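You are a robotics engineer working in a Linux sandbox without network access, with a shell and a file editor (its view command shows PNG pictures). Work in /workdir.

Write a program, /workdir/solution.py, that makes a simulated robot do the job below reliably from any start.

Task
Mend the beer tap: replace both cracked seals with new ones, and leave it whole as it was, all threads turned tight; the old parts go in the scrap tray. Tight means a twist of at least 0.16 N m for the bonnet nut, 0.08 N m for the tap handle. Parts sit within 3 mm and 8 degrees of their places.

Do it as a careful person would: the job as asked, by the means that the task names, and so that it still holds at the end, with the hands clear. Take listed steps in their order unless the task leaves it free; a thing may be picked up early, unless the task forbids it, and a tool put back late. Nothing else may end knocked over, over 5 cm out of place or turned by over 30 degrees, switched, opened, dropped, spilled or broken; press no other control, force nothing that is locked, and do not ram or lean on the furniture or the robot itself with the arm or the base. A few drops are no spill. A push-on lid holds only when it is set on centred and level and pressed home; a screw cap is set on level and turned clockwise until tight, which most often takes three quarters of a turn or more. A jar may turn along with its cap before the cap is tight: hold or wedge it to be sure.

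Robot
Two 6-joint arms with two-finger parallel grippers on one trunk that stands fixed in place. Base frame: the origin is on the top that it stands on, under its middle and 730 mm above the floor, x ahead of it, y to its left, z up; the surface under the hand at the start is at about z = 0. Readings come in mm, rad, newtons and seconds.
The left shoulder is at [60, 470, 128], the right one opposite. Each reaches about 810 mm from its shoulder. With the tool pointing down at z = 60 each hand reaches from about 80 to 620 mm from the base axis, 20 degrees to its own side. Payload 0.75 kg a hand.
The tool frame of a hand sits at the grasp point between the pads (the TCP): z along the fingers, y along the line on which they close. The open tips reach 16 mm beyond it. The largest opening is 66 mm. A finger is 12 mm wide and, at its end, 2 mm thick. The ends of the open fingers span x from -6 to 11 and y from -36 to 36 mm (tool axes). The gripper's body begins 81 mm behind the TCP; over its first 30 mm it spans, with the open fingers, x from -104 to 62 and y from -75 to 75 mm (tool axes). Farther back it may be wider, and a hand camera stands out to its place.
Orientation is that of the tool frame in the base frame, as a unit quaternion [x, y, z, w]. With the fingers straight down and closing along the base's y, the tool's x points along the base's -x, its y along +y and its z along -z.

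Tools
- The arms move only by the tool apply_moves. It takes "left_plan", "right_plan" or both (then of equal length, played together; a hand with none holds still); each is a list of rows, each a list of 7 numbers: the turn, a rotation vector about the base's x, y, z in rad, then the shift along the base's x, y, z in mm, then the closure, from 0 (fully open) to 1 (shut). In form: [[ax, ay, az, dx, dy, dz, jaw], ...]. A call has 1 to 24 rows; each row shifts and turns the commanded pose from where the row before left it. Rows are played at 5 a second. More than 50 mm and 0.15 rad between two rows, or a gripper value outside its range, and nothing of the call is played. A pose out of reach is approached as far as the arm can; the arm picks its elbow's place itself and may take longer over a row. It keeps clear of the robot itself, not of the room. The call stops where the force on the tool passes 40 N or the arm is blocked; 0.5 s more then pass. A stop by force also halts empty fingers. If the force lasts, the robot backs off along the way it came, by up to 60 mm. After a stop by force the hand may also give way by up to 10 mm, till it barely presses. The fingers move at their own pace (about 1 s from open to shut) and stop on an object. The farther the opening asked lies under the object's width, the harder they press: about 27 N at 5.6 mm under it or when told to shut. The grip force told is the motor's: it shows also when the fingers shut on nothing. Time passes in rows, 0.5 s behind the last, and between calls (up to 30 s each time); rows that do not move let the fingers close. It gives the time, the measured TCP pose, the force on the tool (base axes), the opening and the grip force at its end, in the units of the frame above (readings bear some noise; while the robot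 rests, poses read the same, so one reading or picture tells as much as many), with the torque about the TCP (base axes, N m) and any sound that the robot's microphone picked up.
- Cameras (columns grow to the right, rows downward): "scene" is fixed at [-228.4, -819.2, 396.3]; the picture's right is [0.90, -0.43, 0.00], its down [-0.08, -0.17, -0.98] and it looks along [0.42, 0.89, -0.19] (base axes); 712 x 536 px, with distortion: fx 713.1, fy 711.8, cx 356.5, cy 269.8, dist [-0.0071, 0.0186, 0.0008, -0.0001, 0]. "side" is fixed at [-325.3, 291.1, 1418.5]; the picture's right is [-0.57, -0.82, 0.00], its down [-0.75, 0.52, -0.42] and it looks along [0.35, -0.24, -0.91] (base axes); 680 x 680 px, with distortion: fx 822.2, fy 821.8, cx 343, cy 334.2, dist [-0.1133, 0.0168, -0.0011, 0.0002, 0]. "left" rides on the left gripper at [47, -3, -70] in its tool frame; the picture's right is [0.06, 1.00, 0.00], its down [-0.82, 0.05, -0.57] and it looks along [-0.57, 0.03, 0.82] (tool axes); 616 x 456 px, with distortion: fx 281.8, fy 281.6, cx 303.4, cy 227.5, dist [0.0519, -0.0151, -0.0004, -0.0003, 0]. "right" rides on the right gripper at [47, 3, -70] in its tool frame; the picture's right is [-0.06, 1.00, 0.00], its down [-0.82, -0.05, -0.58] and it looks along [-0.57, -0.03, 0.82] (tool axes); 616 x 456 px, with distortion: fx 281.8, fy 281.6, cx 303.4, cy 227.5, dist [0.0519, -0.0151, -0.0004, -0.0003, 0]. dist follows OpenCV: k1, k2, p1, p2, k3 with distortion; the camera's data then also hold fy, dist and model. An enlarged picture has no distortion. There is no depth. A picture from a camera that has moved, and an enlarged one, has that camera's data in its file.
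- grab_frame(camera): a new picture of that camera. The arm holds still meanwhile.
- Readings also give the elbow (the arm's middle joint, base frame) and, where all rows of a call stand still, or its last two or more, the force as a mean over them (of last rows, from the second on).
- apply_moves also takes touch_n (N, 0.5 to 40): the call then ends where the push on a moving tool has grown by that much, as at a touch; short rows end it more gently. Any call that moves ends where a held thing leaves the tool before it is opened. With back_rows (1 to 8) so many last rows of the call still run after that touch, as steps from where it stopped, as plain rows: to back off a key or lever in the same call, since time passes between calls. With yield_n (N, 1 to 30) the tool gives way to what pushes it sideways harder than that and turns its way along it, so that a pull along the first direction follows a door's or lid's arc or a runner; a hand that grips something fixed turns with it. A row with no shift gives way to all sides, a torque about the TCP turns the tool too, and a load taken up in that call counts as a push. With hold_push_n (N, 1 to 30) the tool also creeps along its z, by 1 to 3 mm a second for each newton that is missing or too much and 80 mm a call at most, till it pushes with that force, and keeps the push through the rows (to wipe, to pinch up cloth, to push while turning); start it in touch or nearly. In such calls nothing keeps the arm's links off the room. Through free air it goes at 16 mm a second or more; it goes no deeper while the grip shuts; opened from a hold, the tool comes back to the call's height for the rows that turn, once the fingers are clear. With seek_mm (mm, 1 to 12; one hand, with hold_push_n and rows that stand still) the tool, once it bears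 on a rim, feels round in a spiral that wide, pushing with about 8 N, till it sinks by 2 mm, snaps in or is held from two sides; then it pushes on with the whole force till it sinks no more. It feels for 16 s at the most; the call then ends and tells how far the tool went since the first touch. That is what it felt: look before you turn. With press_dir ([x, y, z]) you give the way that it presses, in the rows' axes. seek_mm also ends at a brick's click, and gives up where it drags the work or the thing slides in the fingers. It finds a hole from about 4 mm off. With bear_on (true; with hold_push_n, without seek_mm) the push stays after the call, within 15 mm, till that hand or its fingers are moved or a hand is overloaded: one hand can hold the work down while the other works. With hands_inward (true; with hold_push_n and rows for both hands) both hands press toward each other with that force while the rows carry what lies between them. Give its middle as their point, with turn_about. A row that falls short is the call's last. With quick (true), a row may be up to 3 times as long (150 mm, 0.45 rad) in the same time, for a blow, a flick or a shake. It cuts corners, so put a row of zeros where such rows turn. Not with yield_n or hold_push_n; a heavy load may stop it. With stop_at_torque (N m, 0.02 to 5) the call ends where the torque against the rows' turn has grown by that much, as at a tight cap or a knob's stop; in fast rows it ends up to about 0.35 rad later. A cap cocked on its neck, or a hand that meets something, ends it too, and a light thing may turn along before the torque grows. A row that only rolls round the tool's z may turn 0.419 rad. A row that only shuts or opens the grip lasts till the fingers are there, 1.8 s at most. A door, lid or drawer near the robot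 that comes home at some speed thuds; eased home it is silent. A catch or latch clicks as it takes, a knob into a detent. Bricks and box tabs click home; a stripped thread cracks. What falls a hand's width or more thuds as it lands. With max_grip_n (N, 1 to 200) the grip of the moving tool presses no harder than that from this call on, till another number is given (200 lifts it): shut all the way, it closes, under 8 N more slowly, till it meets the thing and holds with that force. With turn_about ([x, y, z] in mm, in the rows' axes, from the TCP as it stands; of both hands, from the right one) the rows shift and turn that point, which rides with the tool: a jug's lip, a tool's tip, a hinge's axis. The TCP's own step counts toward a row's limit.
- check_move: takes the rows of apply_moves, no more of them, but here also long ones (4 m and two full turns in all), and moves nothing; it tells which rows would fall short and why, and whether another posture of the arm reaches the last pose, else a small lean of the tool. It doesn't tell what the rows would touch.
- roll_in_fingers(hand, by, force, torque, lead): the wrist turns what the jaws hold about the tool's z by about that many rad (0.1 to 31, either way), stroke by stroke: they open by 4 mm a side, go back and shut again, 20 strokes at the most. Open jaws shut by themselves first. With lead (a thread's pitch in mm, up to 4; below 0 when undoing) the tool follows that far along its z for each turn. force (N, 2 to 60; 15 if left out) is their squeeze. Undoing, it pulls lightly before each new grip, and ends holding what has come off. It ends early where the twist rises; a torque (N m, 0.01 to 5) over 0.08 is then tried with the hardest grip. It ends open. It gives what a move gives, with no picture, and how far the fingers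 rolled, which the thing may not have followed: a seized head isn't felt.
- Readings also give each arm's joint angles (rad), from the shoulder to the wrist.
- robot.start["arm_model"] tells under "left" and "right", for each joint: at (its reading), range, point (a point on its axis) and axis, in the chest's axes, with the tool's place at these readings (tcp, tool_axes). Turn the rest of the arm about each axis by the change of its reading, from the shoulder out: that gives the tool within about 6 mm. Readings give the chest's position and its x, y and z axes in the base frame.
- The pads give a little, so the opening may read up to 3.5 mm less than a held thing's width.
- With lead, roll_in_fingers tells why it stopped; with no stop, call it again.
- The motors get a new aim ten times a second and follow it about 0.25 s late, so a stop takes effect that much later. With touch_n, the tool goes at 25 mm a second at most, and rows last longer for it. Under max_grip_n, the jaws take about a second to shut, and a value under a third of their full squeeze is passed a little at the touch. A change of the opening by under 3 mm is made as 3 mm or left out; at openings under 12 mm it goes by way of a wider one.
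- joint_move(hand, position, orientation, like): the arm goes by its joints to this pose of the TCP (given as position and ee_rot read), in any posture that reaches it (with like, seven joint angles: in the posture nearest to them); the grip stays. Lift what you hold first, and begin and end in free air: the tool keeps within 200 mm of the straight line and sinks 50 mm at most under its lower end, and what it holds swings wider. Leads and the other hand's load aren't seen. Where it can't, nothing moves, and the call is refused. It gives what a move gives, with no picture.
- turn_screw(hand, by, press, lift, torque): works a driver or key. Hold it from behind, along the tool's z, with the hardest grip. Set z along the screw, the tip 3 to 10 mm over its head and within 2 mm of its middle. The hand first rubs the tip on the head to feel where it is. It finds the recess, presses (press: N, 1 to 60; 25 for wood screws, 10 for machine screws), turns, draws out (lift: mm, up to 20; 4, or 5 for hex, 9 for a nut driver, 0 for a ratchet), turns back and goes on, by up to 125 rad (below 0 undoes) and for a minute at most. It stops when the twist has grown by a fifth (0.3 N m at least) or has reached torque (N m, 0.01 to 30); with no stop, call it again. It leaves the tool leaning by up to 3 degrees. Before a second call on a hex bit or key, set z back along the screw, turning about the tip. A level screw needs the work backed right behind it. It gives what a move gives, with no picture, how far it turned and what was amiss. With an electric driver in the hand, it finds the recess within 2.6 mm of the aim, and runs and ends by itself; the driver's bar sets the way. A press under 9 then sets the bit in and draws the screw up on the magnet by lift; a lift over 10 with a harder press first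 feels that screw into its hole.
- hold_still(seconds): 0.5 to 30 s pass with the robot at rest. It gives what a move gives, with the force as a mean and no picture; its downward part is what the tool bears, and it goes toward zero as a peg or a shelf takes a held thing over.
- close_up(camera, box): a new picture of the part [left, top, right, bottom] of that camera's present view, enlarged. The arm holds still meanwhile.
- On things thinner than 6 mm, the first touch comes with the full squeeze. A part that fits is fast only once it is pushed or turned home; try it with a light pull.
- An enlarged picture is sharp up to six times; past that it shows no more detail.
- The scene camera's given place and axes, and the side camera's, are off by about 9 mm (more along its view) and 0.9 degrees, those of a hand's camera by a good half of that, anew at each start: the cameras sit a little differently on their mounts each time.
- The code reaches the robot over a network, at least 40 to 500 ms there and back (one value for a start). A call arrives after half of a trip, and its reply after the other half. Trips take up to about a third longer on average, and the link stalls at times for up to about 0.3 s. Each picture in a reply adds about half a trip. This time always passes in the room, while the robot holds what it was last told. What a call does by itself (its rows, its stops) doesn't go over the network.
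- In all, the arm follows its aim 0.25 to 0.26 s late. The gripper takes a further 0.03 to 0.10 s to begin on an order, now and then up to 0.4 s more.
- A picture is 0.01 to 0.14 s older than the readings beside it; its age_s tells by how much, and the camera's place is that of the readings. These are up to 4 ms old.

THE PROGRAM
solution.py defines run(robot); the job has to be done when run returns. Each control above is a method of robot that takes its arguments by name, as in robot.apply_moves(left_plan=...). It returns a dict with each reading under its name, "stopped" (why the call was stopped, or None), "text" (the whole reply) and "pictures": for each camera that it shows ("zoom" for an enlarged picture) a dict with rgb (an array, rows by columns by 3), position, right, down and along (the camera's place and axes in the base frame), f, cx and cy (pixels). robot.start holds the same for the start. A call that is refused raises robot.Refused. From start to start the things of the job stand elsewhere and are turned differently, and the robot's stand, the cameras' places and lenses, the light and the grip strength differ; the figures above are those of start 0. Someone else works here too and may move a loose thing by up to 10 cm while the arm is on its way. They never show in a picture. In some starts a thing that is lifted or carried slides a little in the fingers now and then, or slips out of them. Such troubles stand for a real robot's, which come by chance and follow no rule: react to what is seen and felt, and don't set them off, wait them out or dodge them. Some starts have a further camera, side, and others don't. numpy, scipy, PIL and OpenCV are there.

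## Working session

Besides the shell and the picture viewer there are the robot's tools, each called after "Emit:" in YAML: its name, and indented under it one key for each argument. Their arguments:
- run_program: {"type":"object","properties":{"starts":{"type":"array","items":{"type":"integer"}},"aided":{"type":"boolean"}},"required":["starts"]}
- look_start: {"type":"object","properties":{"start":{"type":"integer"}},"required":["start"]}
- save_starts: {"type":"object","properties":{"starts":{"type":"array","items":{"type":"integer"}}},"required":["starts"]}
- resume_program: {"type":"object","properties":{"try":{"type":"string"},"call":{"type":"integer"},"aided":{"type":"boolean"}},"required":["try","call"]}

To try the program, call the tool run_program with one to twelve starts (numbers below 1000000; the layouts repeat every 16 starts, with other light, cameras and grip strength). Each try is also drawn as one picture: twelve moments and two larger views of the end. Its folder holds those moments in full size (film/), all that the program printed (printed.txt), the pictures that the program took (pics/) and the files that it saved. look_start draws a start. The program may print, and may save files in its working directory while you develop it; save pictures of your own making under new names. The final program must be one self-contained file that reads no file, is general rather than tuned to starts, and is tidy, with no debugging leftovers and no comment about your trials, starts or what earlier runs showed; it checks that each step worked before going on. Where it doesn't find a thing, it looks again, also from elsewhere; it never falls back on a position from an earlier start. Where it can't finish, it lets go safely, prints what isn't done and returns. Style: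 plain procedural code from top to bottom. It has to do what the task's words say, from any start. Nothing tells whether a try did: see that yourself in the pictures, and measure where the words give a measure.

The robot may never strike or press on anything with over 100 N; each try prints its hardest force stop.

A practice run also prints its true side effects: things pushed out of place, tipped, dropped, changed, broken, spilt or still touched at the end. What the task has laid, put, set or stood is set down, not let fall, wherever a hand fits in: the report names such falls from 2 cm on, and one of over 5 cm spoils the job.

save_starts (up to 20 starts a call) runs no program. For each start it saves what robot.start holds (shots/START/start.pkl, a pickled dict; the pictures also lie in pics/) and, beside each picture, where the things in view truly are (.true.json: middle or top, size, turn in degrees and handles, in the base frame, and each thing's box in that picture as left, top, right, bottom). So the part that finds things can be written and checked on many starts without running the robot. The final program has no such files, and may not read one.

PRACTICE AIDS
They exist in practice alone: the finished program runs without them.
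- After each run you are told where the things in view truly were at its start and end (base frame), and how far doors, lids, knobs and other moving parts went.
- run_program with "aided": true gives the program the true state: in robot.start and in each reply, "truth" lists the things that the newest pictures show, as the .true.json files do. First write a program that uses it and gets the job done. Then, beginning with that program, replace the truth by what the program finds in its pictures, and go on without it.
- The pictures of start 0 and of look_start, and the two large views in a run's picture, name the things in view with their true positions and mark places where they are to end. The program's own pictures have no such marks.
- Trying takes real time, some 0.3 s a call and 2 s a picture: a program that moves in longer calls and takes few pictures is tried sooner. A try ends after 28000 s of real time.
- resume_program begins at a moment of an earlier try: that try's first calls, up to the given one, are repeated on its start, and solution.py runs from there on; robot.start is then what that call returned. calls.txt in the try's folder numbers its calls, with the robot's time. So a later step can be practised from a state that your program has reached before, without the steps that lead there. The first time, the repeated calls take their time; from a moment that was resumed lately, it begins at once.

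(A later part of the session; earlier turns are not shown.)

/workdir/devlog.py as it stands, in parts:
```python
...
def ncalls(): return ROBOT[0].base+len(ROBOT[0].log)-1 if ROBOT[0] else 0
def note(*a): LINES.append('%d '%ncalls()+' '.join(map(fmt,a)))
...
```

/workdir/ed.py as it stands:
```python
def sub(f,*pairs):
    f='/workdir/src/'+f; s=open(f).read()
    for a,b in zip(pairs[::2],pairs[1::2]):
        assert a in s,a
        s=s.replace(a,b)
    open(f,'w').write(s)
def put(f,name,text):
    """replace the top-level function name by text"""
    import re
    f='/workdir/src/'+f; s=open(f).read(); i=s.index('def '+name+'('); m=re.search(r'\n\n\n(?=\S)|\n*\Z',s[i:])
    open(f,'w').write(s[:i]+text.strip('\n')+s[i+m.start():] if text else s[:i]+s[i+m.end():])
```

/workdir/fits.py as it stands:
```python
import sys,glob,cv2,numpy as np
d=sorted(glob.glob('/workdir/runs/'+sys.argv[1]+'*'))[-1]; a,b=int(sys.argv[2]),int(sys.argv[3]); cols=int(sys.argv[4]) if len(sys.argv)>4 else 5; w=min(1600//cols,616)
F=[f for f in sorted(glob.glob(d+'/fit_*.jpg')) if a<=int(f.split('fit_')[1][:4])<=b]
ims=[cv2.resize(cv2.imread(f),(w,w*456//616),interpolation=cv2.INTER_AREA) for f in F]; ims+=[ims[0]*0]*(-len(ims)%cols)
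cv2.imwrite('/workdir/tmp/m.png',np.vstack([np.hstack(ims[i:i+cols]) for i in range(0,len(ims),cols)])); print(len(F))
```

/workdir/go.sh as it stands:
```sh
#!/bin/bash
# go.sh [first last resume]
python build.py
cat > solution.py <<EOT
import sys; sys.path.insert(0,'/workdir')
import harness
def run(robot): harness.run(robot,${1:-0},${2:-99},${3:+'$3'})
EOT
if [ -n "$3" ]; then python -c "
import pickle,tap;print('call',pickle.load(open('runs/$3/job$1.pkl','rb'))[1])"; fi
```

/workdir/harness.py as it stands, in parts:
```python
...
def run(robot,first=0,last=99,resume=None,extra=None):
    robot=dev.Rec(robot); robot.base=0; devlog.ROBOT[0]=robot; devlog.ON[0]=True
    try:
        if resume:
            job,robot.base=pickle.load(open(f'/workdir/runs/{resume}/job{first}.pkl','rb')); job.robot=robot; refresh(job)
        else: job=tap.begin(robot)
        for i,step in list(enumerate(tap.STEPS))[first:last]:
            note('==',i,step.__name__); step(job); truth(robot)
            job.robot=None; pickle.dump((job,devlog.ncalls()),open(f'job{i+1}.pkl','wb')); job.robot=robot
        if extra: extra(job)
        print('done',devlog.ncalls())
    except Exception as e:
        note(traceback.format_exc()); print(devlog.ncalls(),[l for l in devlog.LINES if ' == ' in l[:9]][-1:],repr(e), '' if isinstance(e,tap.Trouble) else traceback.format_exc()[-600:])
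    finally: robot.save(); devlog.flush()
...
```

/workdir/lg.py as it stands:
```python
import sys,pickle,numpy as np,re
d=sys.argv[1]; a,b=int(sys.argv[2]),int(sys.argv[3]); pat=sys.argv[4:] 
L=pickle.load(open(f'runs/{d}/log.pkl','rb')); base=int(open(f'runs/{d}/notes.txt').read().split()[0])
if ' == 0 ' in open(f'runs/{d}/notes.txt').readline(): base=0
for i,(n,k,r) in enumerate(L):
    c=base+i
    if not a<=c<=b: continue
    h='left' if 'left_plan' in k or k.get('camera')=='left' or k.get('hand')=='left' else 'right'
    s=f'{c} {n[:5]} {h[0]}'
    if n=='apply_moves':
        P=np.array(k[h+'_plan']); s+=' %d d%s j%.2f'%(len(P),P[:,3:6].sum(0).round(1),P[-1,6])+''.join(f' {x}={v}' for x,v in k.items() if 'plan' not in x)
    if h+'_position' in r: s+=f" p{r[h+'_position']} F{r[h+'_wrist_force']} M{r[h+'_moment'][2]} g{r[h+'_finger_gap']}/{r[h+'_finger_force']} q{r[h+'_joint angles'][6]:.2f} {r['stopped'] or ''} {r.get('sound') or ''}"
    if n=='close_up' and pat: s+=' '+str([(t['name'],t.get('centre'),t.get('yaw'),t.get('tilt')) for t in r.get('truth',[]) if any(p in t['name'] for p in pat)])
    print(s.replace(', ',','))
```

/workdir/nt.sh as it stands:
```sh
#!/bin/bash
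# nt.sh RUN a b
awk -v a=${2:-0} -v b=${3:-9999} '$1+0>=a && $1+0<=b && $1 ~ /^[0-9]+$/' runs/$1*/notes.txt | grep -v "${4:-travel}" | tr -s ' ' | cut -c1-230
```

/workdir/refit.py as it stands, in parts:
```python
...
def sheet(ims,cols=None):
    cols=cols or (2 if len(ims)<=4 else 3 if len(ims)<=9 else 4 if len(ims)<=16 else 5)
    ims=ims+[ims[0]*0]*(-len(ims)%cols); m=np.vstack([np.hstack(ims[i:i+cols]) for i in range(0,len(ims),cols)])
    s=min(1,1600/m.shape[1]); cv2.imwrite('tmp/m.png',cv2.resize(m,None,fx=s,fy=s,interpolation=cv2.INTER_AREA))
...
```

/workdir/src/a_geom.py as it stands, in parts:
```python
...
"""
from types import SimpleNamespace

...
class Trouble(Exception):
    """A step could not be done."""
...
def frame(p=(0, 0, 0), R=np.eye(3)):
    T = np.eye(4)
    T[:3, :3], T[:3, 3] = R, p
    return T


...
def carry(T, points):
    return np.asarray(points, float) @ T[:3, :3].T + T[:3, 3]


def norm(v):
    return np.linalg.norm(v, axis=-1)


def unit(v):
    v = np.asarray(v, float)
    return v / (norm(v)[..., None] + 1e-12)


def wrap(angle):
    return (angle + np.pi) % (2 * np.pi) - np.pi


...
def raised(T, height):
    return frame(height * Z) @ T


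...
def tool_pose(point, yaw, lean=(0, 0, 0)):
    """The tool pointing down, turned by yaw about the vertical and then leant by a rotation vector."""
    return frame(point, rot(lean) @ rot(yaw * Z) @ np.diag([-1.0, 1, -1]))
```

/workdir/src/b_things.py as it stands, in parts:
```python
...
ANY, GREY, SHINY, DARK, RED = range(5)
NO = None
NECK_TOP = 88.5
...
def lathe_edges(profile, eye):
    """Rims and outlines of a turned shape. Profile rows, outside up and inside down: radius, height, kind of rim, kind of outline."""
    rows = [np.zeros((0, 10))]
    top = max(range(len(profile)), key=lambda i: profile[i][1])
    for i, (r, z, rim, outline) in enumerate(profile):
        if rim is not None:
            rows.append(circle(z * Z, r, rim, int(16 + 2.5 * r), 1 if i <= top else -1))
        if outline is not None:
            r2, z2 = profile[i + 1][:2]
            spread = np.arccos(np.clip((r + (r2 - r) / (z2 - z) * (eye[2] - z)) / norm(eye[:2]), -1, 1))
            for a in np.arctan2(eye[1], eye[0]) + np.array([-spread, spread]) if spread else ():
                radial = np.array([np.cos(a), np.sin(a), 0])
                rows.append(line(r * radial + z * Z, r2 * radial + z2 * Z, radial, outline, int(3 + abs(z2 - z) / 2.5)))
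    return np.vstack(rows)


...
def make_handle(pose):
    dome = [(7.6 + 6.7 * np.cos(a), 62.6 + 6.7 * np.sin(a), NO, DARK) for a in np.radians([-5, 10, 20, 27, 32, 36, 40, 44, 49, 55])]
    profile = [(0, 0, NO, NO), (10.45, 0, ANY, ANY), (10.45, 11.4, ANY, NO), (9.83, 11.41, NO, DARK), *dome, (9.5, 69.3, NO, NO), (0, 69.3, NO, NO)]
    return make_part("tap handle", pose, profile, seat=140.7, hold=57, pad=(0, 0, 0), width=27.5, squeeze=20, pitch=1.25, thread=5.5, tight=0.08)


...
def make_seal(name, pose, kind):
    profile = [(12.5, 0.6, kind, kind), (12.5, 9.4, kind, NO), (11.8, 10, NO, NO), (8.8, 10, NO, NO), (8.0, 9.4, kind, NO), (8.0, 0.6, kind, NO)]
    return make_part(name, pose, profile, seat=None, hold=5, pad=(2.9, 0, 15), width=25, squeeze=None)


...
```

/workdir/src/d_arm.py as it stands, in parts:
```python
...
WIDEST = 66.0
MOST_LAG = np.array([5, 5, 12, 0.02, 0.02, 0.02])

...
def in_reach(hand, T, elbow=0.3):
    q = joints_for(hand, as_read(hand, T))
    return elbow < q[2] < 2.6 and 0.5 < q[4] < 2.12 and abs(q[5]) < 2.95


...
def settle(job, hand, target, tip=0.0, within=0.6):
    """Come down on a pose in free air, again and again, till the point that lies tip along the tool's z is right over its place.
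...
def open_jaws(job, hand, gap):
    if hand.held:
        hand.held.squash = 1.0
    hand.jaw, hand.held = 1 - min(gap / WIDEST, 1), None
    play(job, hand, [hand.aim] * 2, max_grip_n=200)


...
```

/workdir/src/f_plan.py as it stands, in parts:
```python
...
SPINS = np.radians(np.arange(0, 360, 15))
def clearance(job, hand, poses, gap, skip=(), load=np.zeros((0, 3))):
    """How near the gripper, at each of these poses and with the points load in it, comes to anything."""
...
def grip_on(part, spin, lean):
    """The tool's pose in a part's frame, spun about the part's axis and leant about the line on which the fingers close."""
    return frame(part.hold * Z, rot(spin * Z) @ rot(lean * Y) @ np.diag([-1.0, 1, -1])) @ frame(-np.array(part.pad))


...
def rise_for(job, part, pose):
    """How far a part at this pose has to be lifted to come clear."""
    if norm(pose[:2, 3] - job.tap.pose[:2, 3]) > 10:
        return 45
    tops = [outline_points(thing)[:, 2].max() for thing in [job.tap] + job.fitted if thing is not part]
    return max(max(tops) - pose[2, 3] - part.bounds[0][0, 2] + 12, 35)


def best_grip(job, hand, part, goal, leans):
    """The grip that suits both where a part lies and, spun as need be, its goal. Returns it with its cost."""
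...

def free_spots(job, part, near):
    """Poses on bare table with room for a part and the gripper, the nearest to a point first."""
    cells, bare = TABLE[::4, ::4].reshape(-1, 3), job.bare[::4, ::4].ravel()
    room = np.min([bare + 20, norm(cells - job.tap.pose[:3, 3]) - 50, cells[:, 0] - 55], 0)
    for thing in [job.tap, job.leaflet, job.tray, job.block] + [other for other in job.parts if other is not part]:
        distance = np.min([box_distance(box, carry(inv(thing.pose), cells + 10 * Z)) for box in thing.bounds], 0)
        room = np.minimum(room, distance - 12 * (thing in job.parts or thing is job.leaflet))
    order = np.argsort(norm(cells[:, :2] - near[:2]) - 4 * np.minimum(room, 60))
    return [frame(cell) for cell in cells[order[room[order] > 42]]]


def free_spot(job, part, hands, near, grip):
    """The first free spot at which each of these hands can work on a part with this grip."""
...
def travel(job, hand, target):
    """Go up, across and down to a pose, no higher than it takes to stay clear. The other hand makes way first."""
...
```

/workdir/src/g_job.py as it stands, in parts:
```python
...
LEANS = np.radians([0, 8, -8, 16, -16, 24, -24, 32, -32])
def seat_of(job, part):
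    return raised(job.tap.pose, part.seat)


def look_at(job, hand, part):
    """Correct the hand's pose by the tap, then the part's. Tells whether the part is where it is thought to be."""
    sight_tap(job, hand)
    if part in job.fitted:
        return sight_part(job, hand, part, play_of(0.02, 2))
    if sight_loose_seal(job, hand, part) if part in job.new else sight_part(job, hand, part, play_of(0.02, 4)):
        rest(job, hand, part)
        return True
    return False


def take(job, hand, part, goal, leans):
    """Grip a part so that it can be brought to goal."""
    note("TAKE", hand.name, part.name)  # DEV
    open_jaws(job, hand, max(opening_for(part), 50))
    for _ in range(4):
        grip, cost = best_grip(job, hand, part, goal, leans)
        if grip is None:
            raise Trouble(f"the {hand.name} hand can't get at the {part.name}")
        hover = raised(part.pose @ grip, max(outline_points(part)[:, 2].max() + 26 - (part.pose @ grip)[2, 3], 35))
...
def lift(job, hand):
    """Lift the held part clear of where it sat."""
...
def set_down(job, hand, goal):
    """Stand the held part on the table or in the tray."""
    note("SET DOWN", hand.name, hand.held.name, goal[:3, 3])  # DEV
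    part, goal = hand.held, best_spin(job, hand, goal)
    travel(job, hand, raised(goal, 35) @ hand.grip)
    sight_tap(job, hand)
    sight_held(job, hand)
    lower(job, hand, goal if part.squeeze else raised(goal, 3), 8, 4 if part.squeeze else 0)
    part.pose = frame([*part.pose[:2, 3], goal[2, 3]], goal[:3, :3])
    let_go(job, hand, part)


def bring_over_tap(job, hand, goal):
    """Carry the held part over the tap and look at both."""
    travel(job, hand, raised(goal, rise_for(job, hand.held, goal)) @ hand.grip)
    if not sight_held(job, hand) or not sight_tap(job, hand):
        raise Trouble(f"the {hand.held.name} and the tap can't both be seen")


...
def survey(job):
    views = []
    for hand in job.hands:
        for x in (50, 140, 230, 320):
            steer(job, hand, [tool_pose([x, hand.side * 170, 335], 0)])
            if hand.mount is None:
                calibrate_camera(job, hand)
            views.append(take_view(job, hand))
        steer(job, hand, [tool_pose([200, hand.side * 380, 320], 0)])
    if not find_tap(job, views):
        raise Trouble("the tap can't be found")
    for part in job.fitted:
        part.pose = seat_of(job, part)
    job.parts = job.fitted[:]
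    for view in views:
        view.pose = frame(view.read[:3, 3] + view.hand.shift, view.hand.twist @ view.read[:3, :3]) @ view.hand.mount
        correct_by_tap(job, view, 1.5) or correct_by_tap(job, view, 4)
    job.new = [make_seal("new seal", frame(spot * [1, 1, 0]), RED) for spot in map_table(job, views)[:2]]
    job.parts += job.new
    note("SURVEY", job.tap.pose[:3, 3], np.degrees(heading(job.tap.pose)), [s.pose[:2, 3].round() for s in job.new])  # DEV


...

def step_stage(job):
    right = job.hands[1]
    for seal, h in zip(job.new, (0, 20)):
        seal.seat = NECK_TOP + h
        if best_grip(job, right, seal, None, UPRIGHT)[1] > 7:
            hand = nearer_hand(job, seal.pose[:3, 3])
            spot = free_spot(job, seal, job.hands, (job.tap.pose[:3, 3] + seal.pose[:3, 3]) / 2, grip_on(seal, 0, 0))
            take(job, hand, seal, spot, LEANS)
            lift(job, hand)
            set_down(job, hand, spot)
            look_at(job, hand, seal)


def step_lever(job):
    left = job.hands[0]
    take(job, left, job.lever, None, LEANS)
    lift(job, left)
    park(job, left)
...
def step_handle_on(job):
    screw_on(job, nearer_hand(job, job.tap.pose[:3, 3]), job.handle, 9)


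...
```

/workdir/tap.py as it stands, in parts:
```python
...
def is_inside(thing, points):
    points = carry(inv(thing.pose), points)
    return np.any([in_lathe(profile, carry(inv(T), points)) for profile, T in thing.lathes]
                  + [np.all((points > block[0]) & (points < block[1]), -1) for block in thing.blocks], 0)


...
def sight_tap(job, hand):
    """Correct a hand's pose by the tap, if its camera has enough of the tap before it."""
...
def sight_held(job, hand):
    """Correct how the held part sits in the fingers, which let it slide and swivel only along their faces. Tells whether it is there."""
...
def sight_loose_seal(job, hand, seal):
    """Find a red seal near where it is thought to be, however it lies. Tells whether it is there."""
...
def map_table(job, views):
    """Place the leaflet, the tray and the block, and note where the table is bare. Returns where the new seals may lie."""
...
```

```bash
cd /workdir; ./nt.sh 043 340 999 'TRUTH\|grip\|gap\|trav';  python lg.py 043_start14 375 430 | grep -v "max_grip" | cut -c1-150; python fits.py 043_start14 355 430 4
```

```text
345 STOP right stopped in row 12 (right hand): the torque grew by the amount asked; the commanded pose is now the measured one
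351 twists [0.31, 0.6, 0.61, 0.57, 0.59, 0.73]
354 tap right 0.92 400 [-0.8 -1.6 -0.2] [0.0 0.1 -0.3]
355 part bonnet nut 0.97 [-0.0 -0.0 0.1] [0.0 0.0 -0.0]
355 == 11 step_handle_on
355 TAKE right tap handle
358 part tap handle 0.85 [-0.1 0.3 1.9] [-0.1 -0.1 -0.0]
362 settled 1 [0.1 0.6 -1.0] lag [-0.2 -2.0 -6.3] elbow 1.95 [-0.0 0.7 -0.6]
363 part tap handle 0.77 [0.2 -0.6 -1.0] [0.0 -0.3 -0.0]
365 settled 1 [-0.2 -0.1 -0.5] lag [-0.6 -2.4 -6.7] elbow 1.97 [-0.1 0.3 -0.1]
369 part tap handle 0.82 [0.1 -0.4 0.1] [-0.5 0.0 -0.0]
369 in hand [1.0 -0.4 56.9] [0.5 0.6 -0.0]
372 part tap handle 0.71 [-0.0 0.1 0.1] [0.1 0.1 -0.0]
372 in hand [1.0 -0.5 56.7] [0.7 0.6 -0.0]
373 tap right 0.86 341 [0.6 0.6 4.4] [0.0 -0.2 0.6]
382 settled 8 [0.0 0.2 -1.3] lag [-2.8 -5.0 3.3] elbow 1.01 [1.6 -0.2 0.2]
383 down 2.00 [0.2 0.0 4.5] 3.70
384 down 0.50 [-0.1 -0.2 4.5] 3.90
385 down -1.00 [-0.2 -0.1 4.3] 5.40
387 pull 0.50 26.60
408 STOP right stopped in row 18 (right hand): the torque grew by the amount asked; the commanded pose is now the measured one
414 twists [0.04, 0.03, 0.18, 0.22, 0.21, 0.21]
419 STOP right stopped in row 3 (right hand): the torque grew by the amount asked; the commanded pose is now the measured one
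425 twists [-0.03, 0.1, 0.17, 0.27, 0.22, 0.27]
428 tap right 0.87 353 [0.6 -0.4 -1.0] [-0.3 0.3 -0.2]
429 part tap handle 0.60 [0.6 0.1 2.0] [-0.2 0.4 0.0]
375 apply r 10 d[-1.5 -2.1  3.9] j1.00 p[177.3,-48.4,205.1] F[3.7,15.0,6.1] M0.04 g26.6/19.3 q-2.80  
376 apply r 10 d[ 0.  -0.5  3.7] j1.00 p[177.9,-48.6,206.8] F[3.3,14.2,3.7] M0.03 g26.6/19.0 q-2.79  
377 apply r 10 d[-0.3  0.   2. ] j1.00 p[178.1,-49.1,208.1] F[4.3,14.8,3.9] M0.01 g26.6/19.2 q-2.80  
378 apply r 10 d[-0.4  0.   0.9] j1.00 p[178.0,-49.0,212.0] F[4.1,10.6,4.2] M0.03 g26.6/19.1 q-2.79  
379 apply r 9 d[-0.3  0.  -1.2] j1.00 p[177.5,-49.0,207.0] F[5.0,14.0,3.5] M0.02 g26.6/19.0 q-2.80  
380 apply r 10 d[-0.1  0.   1.8] j1.00 p[177.7,-49.5,211.8] F[2.4,11.2,5.1] M0.01 g26.6/18.7 q-2.79  
381 apply r 9 d[-0.2  0.  -1. ] j1.00 p[176.5,-49.4,208.8] F[3.3,11.7,3.4] M0.02 g26.6/19.2 q-2.79  
382 apply r 10 d[0.4 0.  0.5] j1.00 p[177.6,-48.8,211.1] F[3.6,9.5,4.5] M-0.02 g26.6/18.5 q-2.79  
383 apply r 3 d[-0.1  0.  -7.6] j1.00 p[177.7,-48.6,205.3] F[4.6,13.3,8.2] M0.01 g26.6/18.9 q-2.79  
384 apply r 2 d[ 0.   0.  -1.5] j1.00 p[177.4,-49.0,205.3] F[4.5,13.0,8.4] M-0.06 g26.6/19.2 q-2.79  
385 apply r 2 d[ 0.   0.  -1.5] j1.00 p[177.2,-49.2,205.1] F[3.2,12.0,9.9] M-0.03 g26.6/19.3 q-2.79  
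386 apply r 18 d[0. 0. 0.] j1.00 stop_at_torque=0.08 p[175.3,-50.7,201.8] F[-1.7,-7.5,-6.1] M0.03 g26.6/19.2 q2.57  
387 apply r 4 d[ 0.  0. 15.] j1.00 p[176.6,-51.1,202.3] F[-2.9,-19.1,-26.4] M0.04 g26.6/19.3 q2.57  
388 apply r 1 d[  0.   0. -15.] j1.00 p[175.7,-48.3,201.9] F[2.7,12.8,7.7] M0.0 g26.6/20.0 q2.58  
390 apply r 14 d[0. 0. 0.] j0.43 p[175.9,-51.5,203.6] F[-2.7,-11.8,-5.3] M0.0 g37.6/0.1 q-2.82  
393 apply r 18 d[0. 0. 0.] j1.00 stop_at_torque=0.08 p[175.7,-51.6,202.8] F[-2.5,-12.6,0.1] M0.06 g26.8/19.6 q2.58  
395 apply r 14 d[0. 0. 0.] j0.43 p[176.8,-51.6,203.4] F[-1.9,-12.0,-4.0] M0.06 g37.8/0.0 q-2.82  
398 apply r 18 d[0. 0. 0.] j1.00 stop_at_torque=0.08 p[175.5,-51.0,202.3] F[-2.3,-11.2,-0.5] M0.08 g27.0/18.4 q2.57  
400 apply r 14 d[0. 0. 0.] j0.43 p[177.0,-51.6,203.3] F[-2.9,-12.2,-5.5] M0.0 g37.9/0.0 q-2.83  
403 apply r 18 d[0. 0. 0.] j1.00 stop_at_torque=0.08 p[175.7,-51.4,202.6] F[-3.8,-11.6,-0.4] M0.02 g27.1/19.2 q2.57  
405 apply r 14 d[0. 0. 0.] j0.43 p[176.7,-51.6,203.5] F[-3.5,-12.6,-5.4] M0.05 g37.2/0.0 q-2.83  
408 apply r 18 d[0. 0. 0.] j1.00 stop_at_torque=0.08 p[176.2,-50.5,202.9] F[2.5,8.3,4.4] M-0.01 g27.4/18.1 q2.17 stopped in row 18 (right hand): the t
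409 apply r 1 d[0. 0. 0.] j1.00 p[176.2,-50.4,202.7] F[2.9,12.7,7.9] M0.04 g27.4/17.4 q2.22  
410 apply r 1 d[0. 0. 0.] j1.00 p[175.8,-50.3,202.8] F[1.8,7.2,3.3] M0.03 g27.4/17.8 q2.29  
411 apply r 1 d[0. 0. 0.] j1.00 p[175.5,-50.7,202.9] F[2.2,6.4,3.3] M0.18 g27.4/18.1 q2.34  
412 apply r 1 d[0. 0. 0.] j1.00 p[175.5,-50.7,202.8] F[1.9,4.0,0.9] M0.22 g27.4/18.0 q2.39  
413 apply r 1 d[0. 0. 0.] j1.00 p[175.8,-50.9,202.8] F[0.5,2.4,-0.2] M0.21 g27.4/17.4 q2.44  
414 apply r 1 d[0. 0. 0.] j1.00 p[175.7,-50.7,202.8] F[1.1,5.2,3.3] M0.21 g27.4/17.2 q2.50  
416 apply r 14 d[0. 0. 0.] j0.43 p[177.2,-50.3,197.6] F[4.3,16.3,3.5] M-0.03 g37.4/0.1 q-2.79  
419 apply r 18 d[0. 0. 0.] j1.00 stop_at_torque=0.08 p[174.0,-52.1,198.1] F[-0.6,-1.3,0.3] M-0.05 g26.8/17.6 q-2.47 stopped in row 3 (right hand): the
420 apply r 1 d[0. 0. 0.] j1.00 p[174.5,-51.8,198.0] F[0.3,4.1,1.4] M-0.03 g26.8/17.5 q-2.41  
421 apply r 1 d[0. 0. 0.] j1.00 p[174.3,-51.7,198.0] F[-1.6,-8.0,-0.4] M0.1 g26.8/17.6 q-2.36  
422 apply r 1 d[0. 0. 0.] j1.00 p[174.1,-51.5,198.2] F[0.0,-3.1,0.2] M0.17 g26.8/17.9 q-2.31  
423 apply r 1 d[0. 0. 0.] j1.00 p[173.2,-51.4,197.9] F[-1.1,-6.6,0.4] M0.27 g26.8/17.9 q-2.25  
424 apply r 1 d[0. 0. 0.] j1.00 p[172.8,-51.3,197.8] F[-0.6,-2.7,0.5] M0.22 g26.8/17.5 q-2.19  
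425 apply r 1 d[0. 0. 0.] j1.00 p[172.8,-50.7,197.7] F[-0.8,-1.3,0.2] M0.27 g26.8/18.2 q-2.14  
427 apply r 5 d[-2.9 -3.9 45. ] j0.40 p[173.7,-53.1,233.1] F[1.5,5.9,-4.2] M0.06 g39.8/0.1 q-2.09  
428 close r
429 close r
8
```

View /workdir/tmp/m.png

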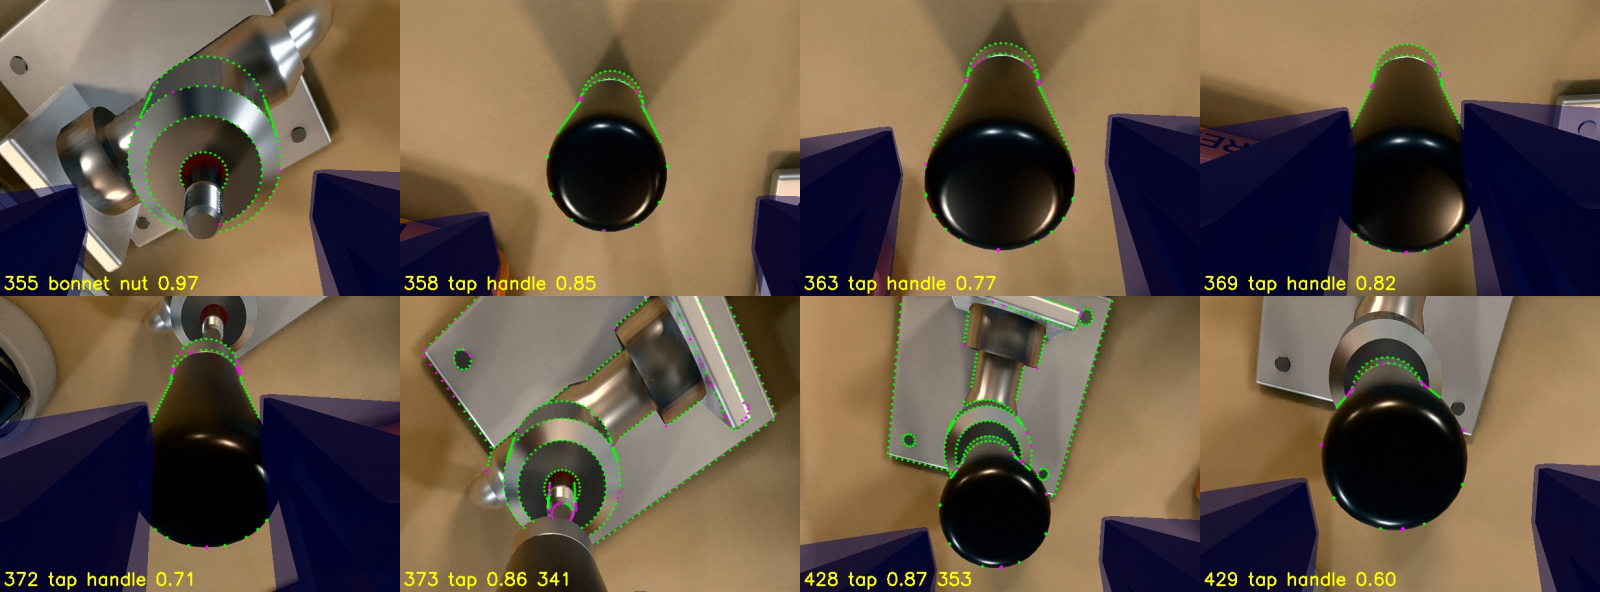

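```bash
cd /workdir; python - <<'E'
from ed import *
sub('d_arm.py','MOST_LAG = np.array([5, 5, 12, 0.02, 0.02, 0.02])','MOST_LAG = np.array([8, 8, 14, 0.03, 0.03, 0.03])')
sub('b_things.py','np.radians([-5, 10, 20, 27, 32, 36, 40, 44, 49, 55])','np.radians([-5, 2, 8, 14, *range(18, 56, 2), 64, 74])',
'(9.5, 69.3, NO, NO), (0, 69.3, NO, NO)]','(7.6, 69.3, NO, NO), (0, 69.3, NO, NO)]','int(3 + abs(z2 - z) / 2.5)','int(1 + abs(z2 - z) / 2)','squeeze=20, pitch=1.25','squeeze=30, pitch=1.25')
sub('f_plan.py','''def free_spots(''','''def lookout(job, hand, point, distance):
    """A clear pose from which a hand's camera has a point in plain view, from about a distance beyond the fingers; or None."""
    outward = np.cross(unit([*(point[:2] - hand.shoulder[:2]), 0]), Z)
    for lean, further, aside in sorted(product((0, 0.35, 0.7), (0, 50, 100, 150), (0, 45)), key=lambda way: np.dot(way, [200, 1, 1])):
        poses = [tool_pose(point, yaw, lean * outward) @ frame([-aside, 0, -distance - further]) for yaw in sorted(wrap(SPINS[::2]), key=abs)]
        poses = [T for T in poses if in_reach(hand, T, 0.5)]
        for T, room in zip(poses, clearance(job, hand, poses, WIDEST) if poses else ()):
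            ray = np.linspace(point, (T @ hand.mount)[:3, 3], 60)[5:]
            if room > 15 and not any(is_inside(thing, ray + side).any() for thing in [job.tap] + job.fitted for side in (8 * X, -8 * X, 8 * Y, -8 * Y)):
                return T
    return None


def free_spots(''')
sub('a_geom.py','from types import','from itertools import product\nfrom types import')
sub('g_job.py','''    job.new = [make_seal("new seal", frame(spot * [1, 1, 0]), RED) for spot in map_table(job, views)[:2]]
    job.parts += job.new
''','''    job.new = []
    for spot in map_table(job, views):
        seal = make_seal("new seal", frame(spot * [1, 1, 0]), RED)
        if len(job.new) < 2 and inspect(job, seal):
            job.new.append(seal)
            job.parts.append(seal)
    if len(job.new) < 2:
        raise Trouble("two new seals can't be found")
''','''def take(job''','''def inspect(job, part):
    """Go and look at a loose part with a free hand. Tells whether it is there."""
    middle = carry(part.pose, part.hold * Z)
    for hand in sorted(job.hands, key=lambda hand: norm(hand.shoulder - middle)):
        pose = None if hand.held else lookout(job, hand, middle, 60)
        if pose is not None:
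            open_jaws(job, hand, WIDEST)
            travel(job, hand, pose)
            return look_at(job, hand, part)
    return False


def take(job''',
'''    if sight_loose_seal(job, hand, part) if part in job.new else''','''    if sight_loose_seal(job, hand, part) if part.name == "new seal" else''')
put('g_job.py','step_stage','''
def step_stage(job):
    left, right = job.hands
    for seal in job.new:
        seal.seat = NECK_TOP
    job.new.sort(key=lambda seal: best_grip(job, right, seal, seat_of(job, seal), LEANS)[1])
    cost = best_grip(job, right, job.new[0], seat_of(job, job.new[0]), LEANS)[1]
    note("   right cost", cost)  # DEV
    if cost > 16:
        job.new.sort(key=lambda seal: best_grip(job, left, seal, None, LEANS)[1])
        seal = job.new[0]
        spot = free_spot(job, seal, job.hands, (job.tap.pose[:3, 3] + seal.pose[:3, 3]) / 2, grip_on(seal, 0, 0))
        take(job, left, seal, spot, LEANS)
        lift(job, left)
        set_down(job, left, spot)
        look_at(job, left, seal)
''')
put('g_job.py','bring_over_tap','''
def bring_over(job, hand, goal):
    """Carry the held part over its goal, and look at it and at the tap. Tells whether the tap was seen."""
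    above = raised(goal, rise_for(job, hand.held, goal)) @ hand.grip
    travel(job, hand, above)
    settle(job, hand, above, within=2)
    if not sight_held(job, hand):
        raise Trouble(f"the {hand.held.name} isn't in the fingers")
    return sight_tap(job, hand)
''')
sub('g_job.py','bring_over_tap(job, hand, goal)','bring_over(job, hand, goal)','''    travel(job, hand, raised(goal, 35) @ hand.grip)
    sight_tap(job, hand)
    sight_held(job, hand)
''','''    bring_over(job, hand, goal)
''','job.handle, 9)','job.handle, 11)')
s=open('harness.py').read()
s=s.replace("print('done',devlog.ncalls())","print('done',devlog.ncalls())")
open('harness.py','w').write(s)
E
./go.sh
```

```text
(no output)
```

Emit:
run_program:
  starts: [0,1,3,6,9,10]
  aided: true

```text
start 0: the program ran to its end; ended at 405 s after 208 calls; force stops 0; side effects: tap lever is still touched; picture: runs/044_start0/film.png
truly, at the start (base frame, mm): new seal middle [105.0, 112.0, 5.0], turned 77.0 degrees; tap lever middle [125.0, -50.0, 109.0], turned -90.0 degrees; new seal middle [159.0, -115.0, 11.0], turned -80.0 degrees; bonnet nut middle [125.0, -50.0, 103.0], turned -90.0 degrees; tap handle middle [125.0, -50.0, 175.0], turned -90.0 degrees; scrap tray middle [77.0, -318.0, 13.0], turned -82.0 degrees; leaflet middle [359.0, 35.0, 133.0], turned -88.0 degrees; spares block middle [196.0, 199.0, 8.0], turned -78.0 degrees
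truly, at the end (base frame, mm): new seal middle [105.0, 112.0, 5.0], turned 77.0 degrees; tap lever middle [226.0, 354.0, 189.0], turned -74.0 degrees; new seal middle [159.0, -115.0, 11.0], turned -80.0 degrees; bonnet nut middle [238.0, -251.0, 20.0], turned -114.0 degrees; tap handle middle [158.0, -202.0, 35.0], turned -171.0 degrees; cracked seal middle [124.0, -50.0, 93.0], turned -104.0 degrees; cracked seal middle [71.0, -291.0, 9.0], turned -41.0 degrees; leaflet middle [359.0, 35.0, 133.0], turned -88.0 degrees; spares block middle [196.0, 199.0, 8.0], turned -78.0 degrees; scrap tray middle [77.0, -318.0, 13.0], turned -82.0 degrees
208 ['192 == 6 step_lower'] Trouble("the cracked seal isn't in the fingers")

start 1: the program ran to its end; ended at 433 s after 232 calls; force stops 0; side effects: tap lever is still touched; picture: runs/044_start1/film.png
truly, at the start (base frame, mm): new seal middle [215.0, 105.0, 5.0], turned 67.0 degrees; tap lever middle [125.0, 0.0, 109.0], turned -90.0 degrees; new seal middle [203.0, -21.0, 13.0], turned -179.0 degrees; bonnet nut middle [125.0, 0.0, 103.0], turned -90.0 degrees; tap handle middle [125.0, 0.0, 175.0], turned -90.0 degrees; tap scrap top [190.0, -241.0, 4.0], turned -59.0 degrees; leaflet middle [411.0, 43.0, 133.0], turned -89.0 degrees; scrap tray middle [190.0, -241.0, 13.0], turned -59.0 degrees; spares block middle [201.0, 243.0, 8.0], turned -68.0 degrees
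truly, at the end (base frame, mm): new seal middle [213.0, 104.0, 5.0], turned 68.0 degrees; tap lever middle [231.0, 356.0, 175.0], turned -91.0 degrees; new seal middle [203.0, -21.0, 13.0], turned -179.0 degrees; bonnet nut middle [239.0, -115.0, 20.0], turned -123.0 degrees; tap handle middle [120.0, -125.0, 35.0], turned -171.0 degrees; cracked seal middle [190.0, -262.0, 9.0], turned -113.0 degrees; cracked seal middle [166.0, -221.0, 9.0], turned -93.0 degrees; tap scrap top [190.0, -241.0, 4.0], turned -59.0 degrees; spares block middle [201.0, 243.0, 8.0], turned -68.0 degrees; leaflet middle [411.0, 43.0, 133.0], turned -89.0 degrees; scrap tray middle [190.0, -241.0, 13.0], turned -59.0 degrees
232 ['218 == 7 step_new_lower'] Trouble("the new seal isn't in the fingers")

start 3: the program ran to its end; ended at 348 s after 164 calls; force stops 0; side effects: tap bonnet is still touched; picture: runs/044_start3/film.png
truly, at the start (base frame, mm): new seal middle [317.0, 185.0, 5.0], turned 43.0 degrees; tap lever middle [175.0, 0.0, 109.0], turned -90.0 degrees; new seal middle [81.0, 6.0, 5.0], turned -64.0 degrees; bonnet nut middle [175.0, 0.0, 103.0], turned -90.0 degrees; tap handle middle [175.0, 0.0, 175.0], turned -90.0 degrees; tap scrap top [175.0, -274.0, 4.0], turned -107.0 degrees; leaflet middle [469.0, 99.0, 133.0], turned -90.0 degrees; spares block middle [215.0, 199.0, 8.0], turned -106.0 degrees; scrap tray middle [175.0, -274.0, 13.0], turned -107.0 degrees
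truly, at the end (base frame, mm): new seal middle [317.0, 185.0, 5.0], turned 43.0 degrees; tap lever middle [175.0, -1.0, 109.0], turned -90.0 degrees; new seal middle [81.0, 6.0, 5.0], turned -64.0 degrees; bonnet nut middle [175.0, -2.0, 158.0], turned -110.0 degrees; tap handle middle [176.0, -119.0, 35.0], turned -175.0 degrees; cracked seal middle [176.0, -1.0, 93.0], turned -94.0 degrees; cracked seal middle [175.0, -2.0, 113.0], turned -89.0 degrees; tap scrap top [175.0, -274.0, 4.0], turned -107.0 degrees; spares block middle [215.0, 199.0, 8.0], turned -106.0 degrees; scrap tray middle [175.0, -274.0, 13.0], turned -107.0 degrees; leaflet middle [469.0, 99.0, 133.0], turned -90.0 degrees
164 ['100 == 2 step_nut'] Trouble('there is no way to bring the bonnet nut to its place')

start 6: the program ran to its end; ended at 54 s after 29 calls; force stops 0; side effects: none; picture: runs/044_start6/film.png
truly, at the start (base frame, mm): new seal middle [304.0, 284.0, 5.0], turned -72.0 degrees; tap lever middle [275.0, -50.0, 109.0], turned -90.0 degrees; new seal middle [174.0, 6.0, 5.0], turned -10.0 degrees; bonnet nut middle [275.0, -50.0, 103.0], turned -90.0 degrees; tap handle middle [275.0, -50.0, 175.0], turned -90.0 degrees; tap scrap top [292.0, -284.0, 4.0], turned -63.0 degrees; spares block middle [190.0, 137.0, 8.0], turned -55.0 degrees; scrap tray middle [292.0, -284.0, 13.0], turned -63.0 degrees; leaflet middle [535.0, -81.0, 133.0], turned -76.0 degrees
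truly, at the end (base frame, mm): new seal middle [304.0, 284.0, 5.0], turned -72.0 degrees; tap lever middle [275.0, -50.0, 109.0], turned -90.0 degrees; new seal middle [126.0, -42.0, 5.0], turned -6.0 degrees; bonnet nut middle [275.0, -50.0, 103.0], turned -90.0 degrees; tap handle middle [275.0, -50.0, 175.0], turned -90.0 degrees; tap scrap top [292.0, -284.0, 4.0], turned -63.0 degrees; spares block middle [190.0, 137.0, 8.0], turned -55.0 degrees; scrap tray middle [292.0, -284.0, 13.0], turned -63.0 degrees; leaflet middle [535.0, -81.0, 133.0], turned -76.0 degrees
29 ['2 == 0 step_survey'] Trouble("two new seals can't be found")

start 9: the program ran to its end; ended at 243 s after 138 calls; force stops 1, the hardest at 42 N; side effects: none; picture: runs/044_start9/film.png
truly, at the start (base frame, mm): new seal middle [261.0, 200.0, 5.0], turned -57.0 degrees; tap lever middle [175.0, -50.0, 109.0], turned -90.0 degrees; new seal middle [258.0, -23.0, 13.0], turned 24.0 degrees; bonnet nut middle [175.0, -50.0, 103.0], turned -90.0 degrees; tap handle middle [175.0, -50.0, 175.0], turned -90.0 degrees; tap scrap top [217.0, -260.0, 4.0], turned -80.0 degrees; leaflet middle [426.0, -15.0, 133.0], turned -84.0 degrees; scrap tray middle [217.0, -260.0, 13.0], turned -80.0 degrees; spares block middle [120.0, 61.0, 8.0], turned -115.0 degrees
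truly, at the end (base frame, mm): new seal middle [261.0, 200.0, 5.0], turned -57.0 degrees; tap lever middle [175.0, -51.0, 109.0], turned -88.0 degrees; new seal middle [258.0, -23.0, 13.0], turned 24.0 degrees; bonnet nut middle [175.0, -50.0, 107.0], turned 55.0 degrees; tap handle middle [110.0, -154.0, 35.0], turned -160.0 degrees; tap scrap top [217.0, -260.0, 4.0], turned -80.0 degrees; spares block middle [120.0, 61.0, 8.0], turned -115.0 degrees; scrap tray middle [217.0, -260.0, 13.0], turned -80.0 degrees; leaflet middle [426.0, -15.0, 133.0], turned -84.0 degrees
138 ['89 == 2 step_nut'] Trouble("the bonnet nut isn't in the fingers")

start 10: the program ran to its end; ended at 403 s after 239 calls; force stops 0; side effects: tap lever is still touched; picture: runs/044_start10/film.png
truly, at the start (base frame, mm): new seal middle [354.0, 111.0, 11.0], turned 109.0 degrees; tap lever middle [275.0, 50.0, 109.0], turned -90.0 degrees; new seal middle [145.0, 49.0, 5.0], turned -161.0 degrees; bonnet nut middle [275.0, 50.0, 103.0], turned -90.0 degrees; tap handle middle [275.0, 50.0, 175.0], turned -90.0 degrees; tap scrap top [275.0, -165.0, 4.0], turned -58.0 degrees; scrap tray middle [275.0, -165.0, 13.0], turned -58.0 degrees; spares block middle [238.0, 242.0, 8.0], turned -58.0 degrees; leaflet middle [542.0, 112.0, 133.0], turned -93.0 degrees
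truly, at the end (base frame, mm): new seal middle [354.0, 111.0, 11.0], turned 109.0 degrees; tap lever middle [227.0, 359.0, 178.0], turned -96.0 degrees; new seal middle [144.0, 43.0, 5.0], turned -158.0 degrees; bonnet nut middle [361.0, 209.0, 20.0], turned 27.0 degrees; tap handle middle [189.0, 137.0, 35.0], turned -29.0 degrees; cracked seal middle [289.0, -179.0, 9.0], turned -47.0 degrees; cracked seal middle [265.0, -136.0, 9.0], turned -17.0 degrees; tap scrap top [275.0, -165.0, 4.0], turned -58.0 degrees; spares block middle [238.0, 242.0, 8.0], turned -58.0 degrees; scrap tray middle [275.0, -165.0, 13.0], turned -58.0 degrees; leaflet middle [542.0, 112.0, 133.0], turned -93.0 degrees
239 ['223 == 7 step_new_lower'] Trouble("the new seal isn't in the fingers")
```

```bash
cd /workdir; F='TRUTH\|travel\|Trace'; ./nt.sh 044_start0 192 999 "$F"; echo; ./nt.sh 044_start1/ 218 999 "$F"; sed -i 's#runs/$1\*/notes.txt#runs/$1/notes.txt#' nt.sh; ./nt.sh 044_start1 218 999 "$F"; echo; ./nt.sh 044_start10 223 999 "$F"; echo;  ./nt.sh 044_start9 100 999 "$F"; python lg.py 044_start9 126 138 | cut -c1-130
```

```text
192 == 6 step_lower
192 TAKE right cracked seal
193 grip 15.11 [0.5 32.0 -0.0 -0.9]
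195 tap right 0.87 273 [-0.6 -0.8 -0.1] [2.0 -0.0 -0.4]
196 part cracked seal 0.40 [0.7 0.1 0.4] [-0.0 -0.0 0.0]
199 settled 0 [-0.7 1.3 2.8] lag [-0.9 1.0 0.6] elbow 1.30 [0.4 0.2 0.1]
200 tap right 0.86 233 [0.2 -0.4 0.2] [0.2 0.2 0.0]
201 part cracked seal 0.54 [-0.2 -0.9 -1.5] [0.4 -0.4 0.0]
204 settled 2 [-0.3 -0.1 1.7] lag [-1.9 1.2 2.1] elbow 1.33 [0.1 -0.0 0.2]
206 gap 24.90
207 STOP right stopped in row 4 (right hand): the held thing left the tool; the commanded pose is now the measured one
208 part cracked seal 0.00 [0.3 0.3 0.3] [-0.0 0.2 -0.0]
208 in hand [1.7 0.0 17.6] [-0.0 -32.0 0.0]

218 part cracked seal 0.62 [0.0 -1.0 -1.2] [0.1 -0.0 0.0]
218 == 7 step_new_lower
218 TAKE right new seal
219 grip 8.84 [8.0 0.0 -0.0 -89.9]
221 loose 0.87 [214.6 108.3 0.9] 3 [0.9 0.9 0.4 0.6 0.6 0.6 0.5 0.4 0.8 0.5 0.0 0.0 0.0 0.0 0.0 0.0]
224 settled 0 [-0.7 0.1 3.7] lag [-1.9 1.0 3.2] elbow 0.65 [0.3 -0.0 0.2]
225 part new seal 0.72 [0.2 -0.6 -0.2] [0.2 0.1 -0.0]
228 settled 2 [-0.4 -0.3 -0.5] lag [-2.3 1.9 5.7] elbow 0.68 [-0.0 -0.1 -0.3]
230 gap 23.40
232 part new seal 0.00 [0.0 0.2 -0.1] [0.0 -0.0 -0.0]
232 in hand [3.4 0.0 18.2] [-0.0 -7.9 0.0]

223 part cracked seal 0.61 [-0.3 -0.9 -1.7] [-0.5 0.3 0.0]
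223 == 7 step_new_lower
223 TAKE right new seal
224 grip 8.51 [-0.0 8.0 0.0 0.0]
226 tap right 0.84 116 [-1.8 -0.6 -0.1] [-0.6 0.5 -0.7]
227 loose 0.90 [145.9 48.3 -0.8] 3 [0.9 0.9 0.9 0.4 0.4 0.6 0.6 0.5 0.4 0.6 0.0 0.0 0.0 0.0 0.0 0.0]
230 settled 0 [0.8 0.5 2.3] lag [-1.4 2.7 2.5] elbow 0.93 [0.3 -0.0 -0.2]
231 part new seal 0.67 [0.1 -0.3 0.2] [-0.1 0.2 0.0]
235 settled 3 [-0.2 0.2 0.5] lag [-2.4 3.4 3.8] elbow 0.94 [-0.0 -0.0 -0.1]
237 gap 23.40
239 part new seal 0.00 [-1.1 -0.0 -0.3] [0.0 -0.0 0.0]
239 in hand [3.1 0.0 18.6] [-0.0 -7.8 0.0]

101 gap 37.10
107 pull -0.10 36.00
114 pull 1.40 36.40
121 pull 1.60 36.70
128 pull 4.80 37.10
134 STOP right stopped in row 6 (right hand): the force on the tool passed its limit at 42 N (the readings are from after the stop); the commanded pose is now the measured one
135 pull 7.80 0.00
138 part bonnet nut 0.00 [-0.3 0.0 -0.2] [0.0 0.2 -0.0]
138 in hand [0.7 -0.0 18.4] [0.0 0.4 -0.0]
126 apply r 2 d[0. 0. 0.] j1.00 max_grip_n=30 p[173.5,-44.0,103.1] F[0.2,-2.1,1.7] M0.02 g37.1/32.5 q2.79  
127 apply r 14 d[0. 0. 0.] j1.00 p[173.1,-43.5,103.5] F[0.3,2.7,4.0] M-0.09 g37.1/32.7 q-2.79  
128 apply r 4 d[ 0.  0. 15.] j1.00 p[172.2,-46.4,108.3] F[-0.5,-3.2,-5.7] M0.0 g37.1/32.7 q-2.81  
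129 apply r 1 d[  0.   0. -15.] j1.00 p[172.9,-44.2,103.7] F[1.7,5.5,1.5] M-0.01 g37.1/32.5 q-2.81  
130 apply r 2 d[0. 0. 0.] j0.28 max_grip_n=200 p[172.9,-44.3,102.5] F[1.6,7.4,2.8] M-0.04 g47.9/0.0 q-2.81  
131 apply r 14 d[0. 0. 0.] j0.28 p[172.6,-44.4,102.4] F[0.3,0.4,3.2] M-0.02 g47.9/0.0 q2.79  
132 apply r 2 d[0. 0. 0.] j1.00 max_grip_n=30 p[173.4,-44.5,102.3] F[-1.3,-5.8,-0.2] M-0.01 g36.0/32.4 q2.79  
133 apply r 2 d[0. 0. 0.] j1.00 max_grip_n=30 p[173.4,-44.5,102.3] F[-1.7,-4.9,-0.1] M0.0 g36.0/32.7 q2.79  
134 apply r 14 d[0. 0. 0.] j1.00 p[140.7,-47.7,100.8] F[-1.7,-3.2,-1.3] M0.01 g0.0/25.3 q1.17 stopped in row 6 (right hand): the f
135 apply r 4 d[ 0.  0. 15.] j1.00 p[144.5,-49.5,108.6] F[-0.2,-1.6,-6.9] M-0.02 g0.0/25.6 q1.18  
136 apply r 1 d[0. 0. 0.] j1.00 p[143.8,-49.6,108.8] F[0.2,8.4,-2.6] M-0.02 g0.0/25.2 q1.41  
137 apply r 6 d[ 1.8 -0.1 44.7] j1.00 p[147.6,-48.3,151.0] F[0.0,1.0,-6.1] M-0.04 g0.0/25.5 q1.42  
138 close rawk: fatal: cannot open file `runs/044_start1/*/notes.txt' for reading: No such file or directory
```

```bash
cd /workdir; cat > fs.py <<'E'
"""fs.py run:a:b ... -> contact sheet of overlays"""
import sys,glob,cv2
from refit import sheet
ims=[]
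for s in sys.argv[1:]:
    d,a,b=s.split(':')
    for f in sorted(glob.glob(f'runs/{d}/fit_*.jpg')):
        if int(a)<=int(f.split('_')[-2])<=int(b):
            im=cv2.imread(f); cv2.putText(im,d[4:],(5,25),0,.8,(0,255,255),2); ims.append(im)
sheet(ims); print(len(ims))
E
python fs.py 044_start0:199:208 044_start1:220:232 044_start10:225:239
```

```text
10
```

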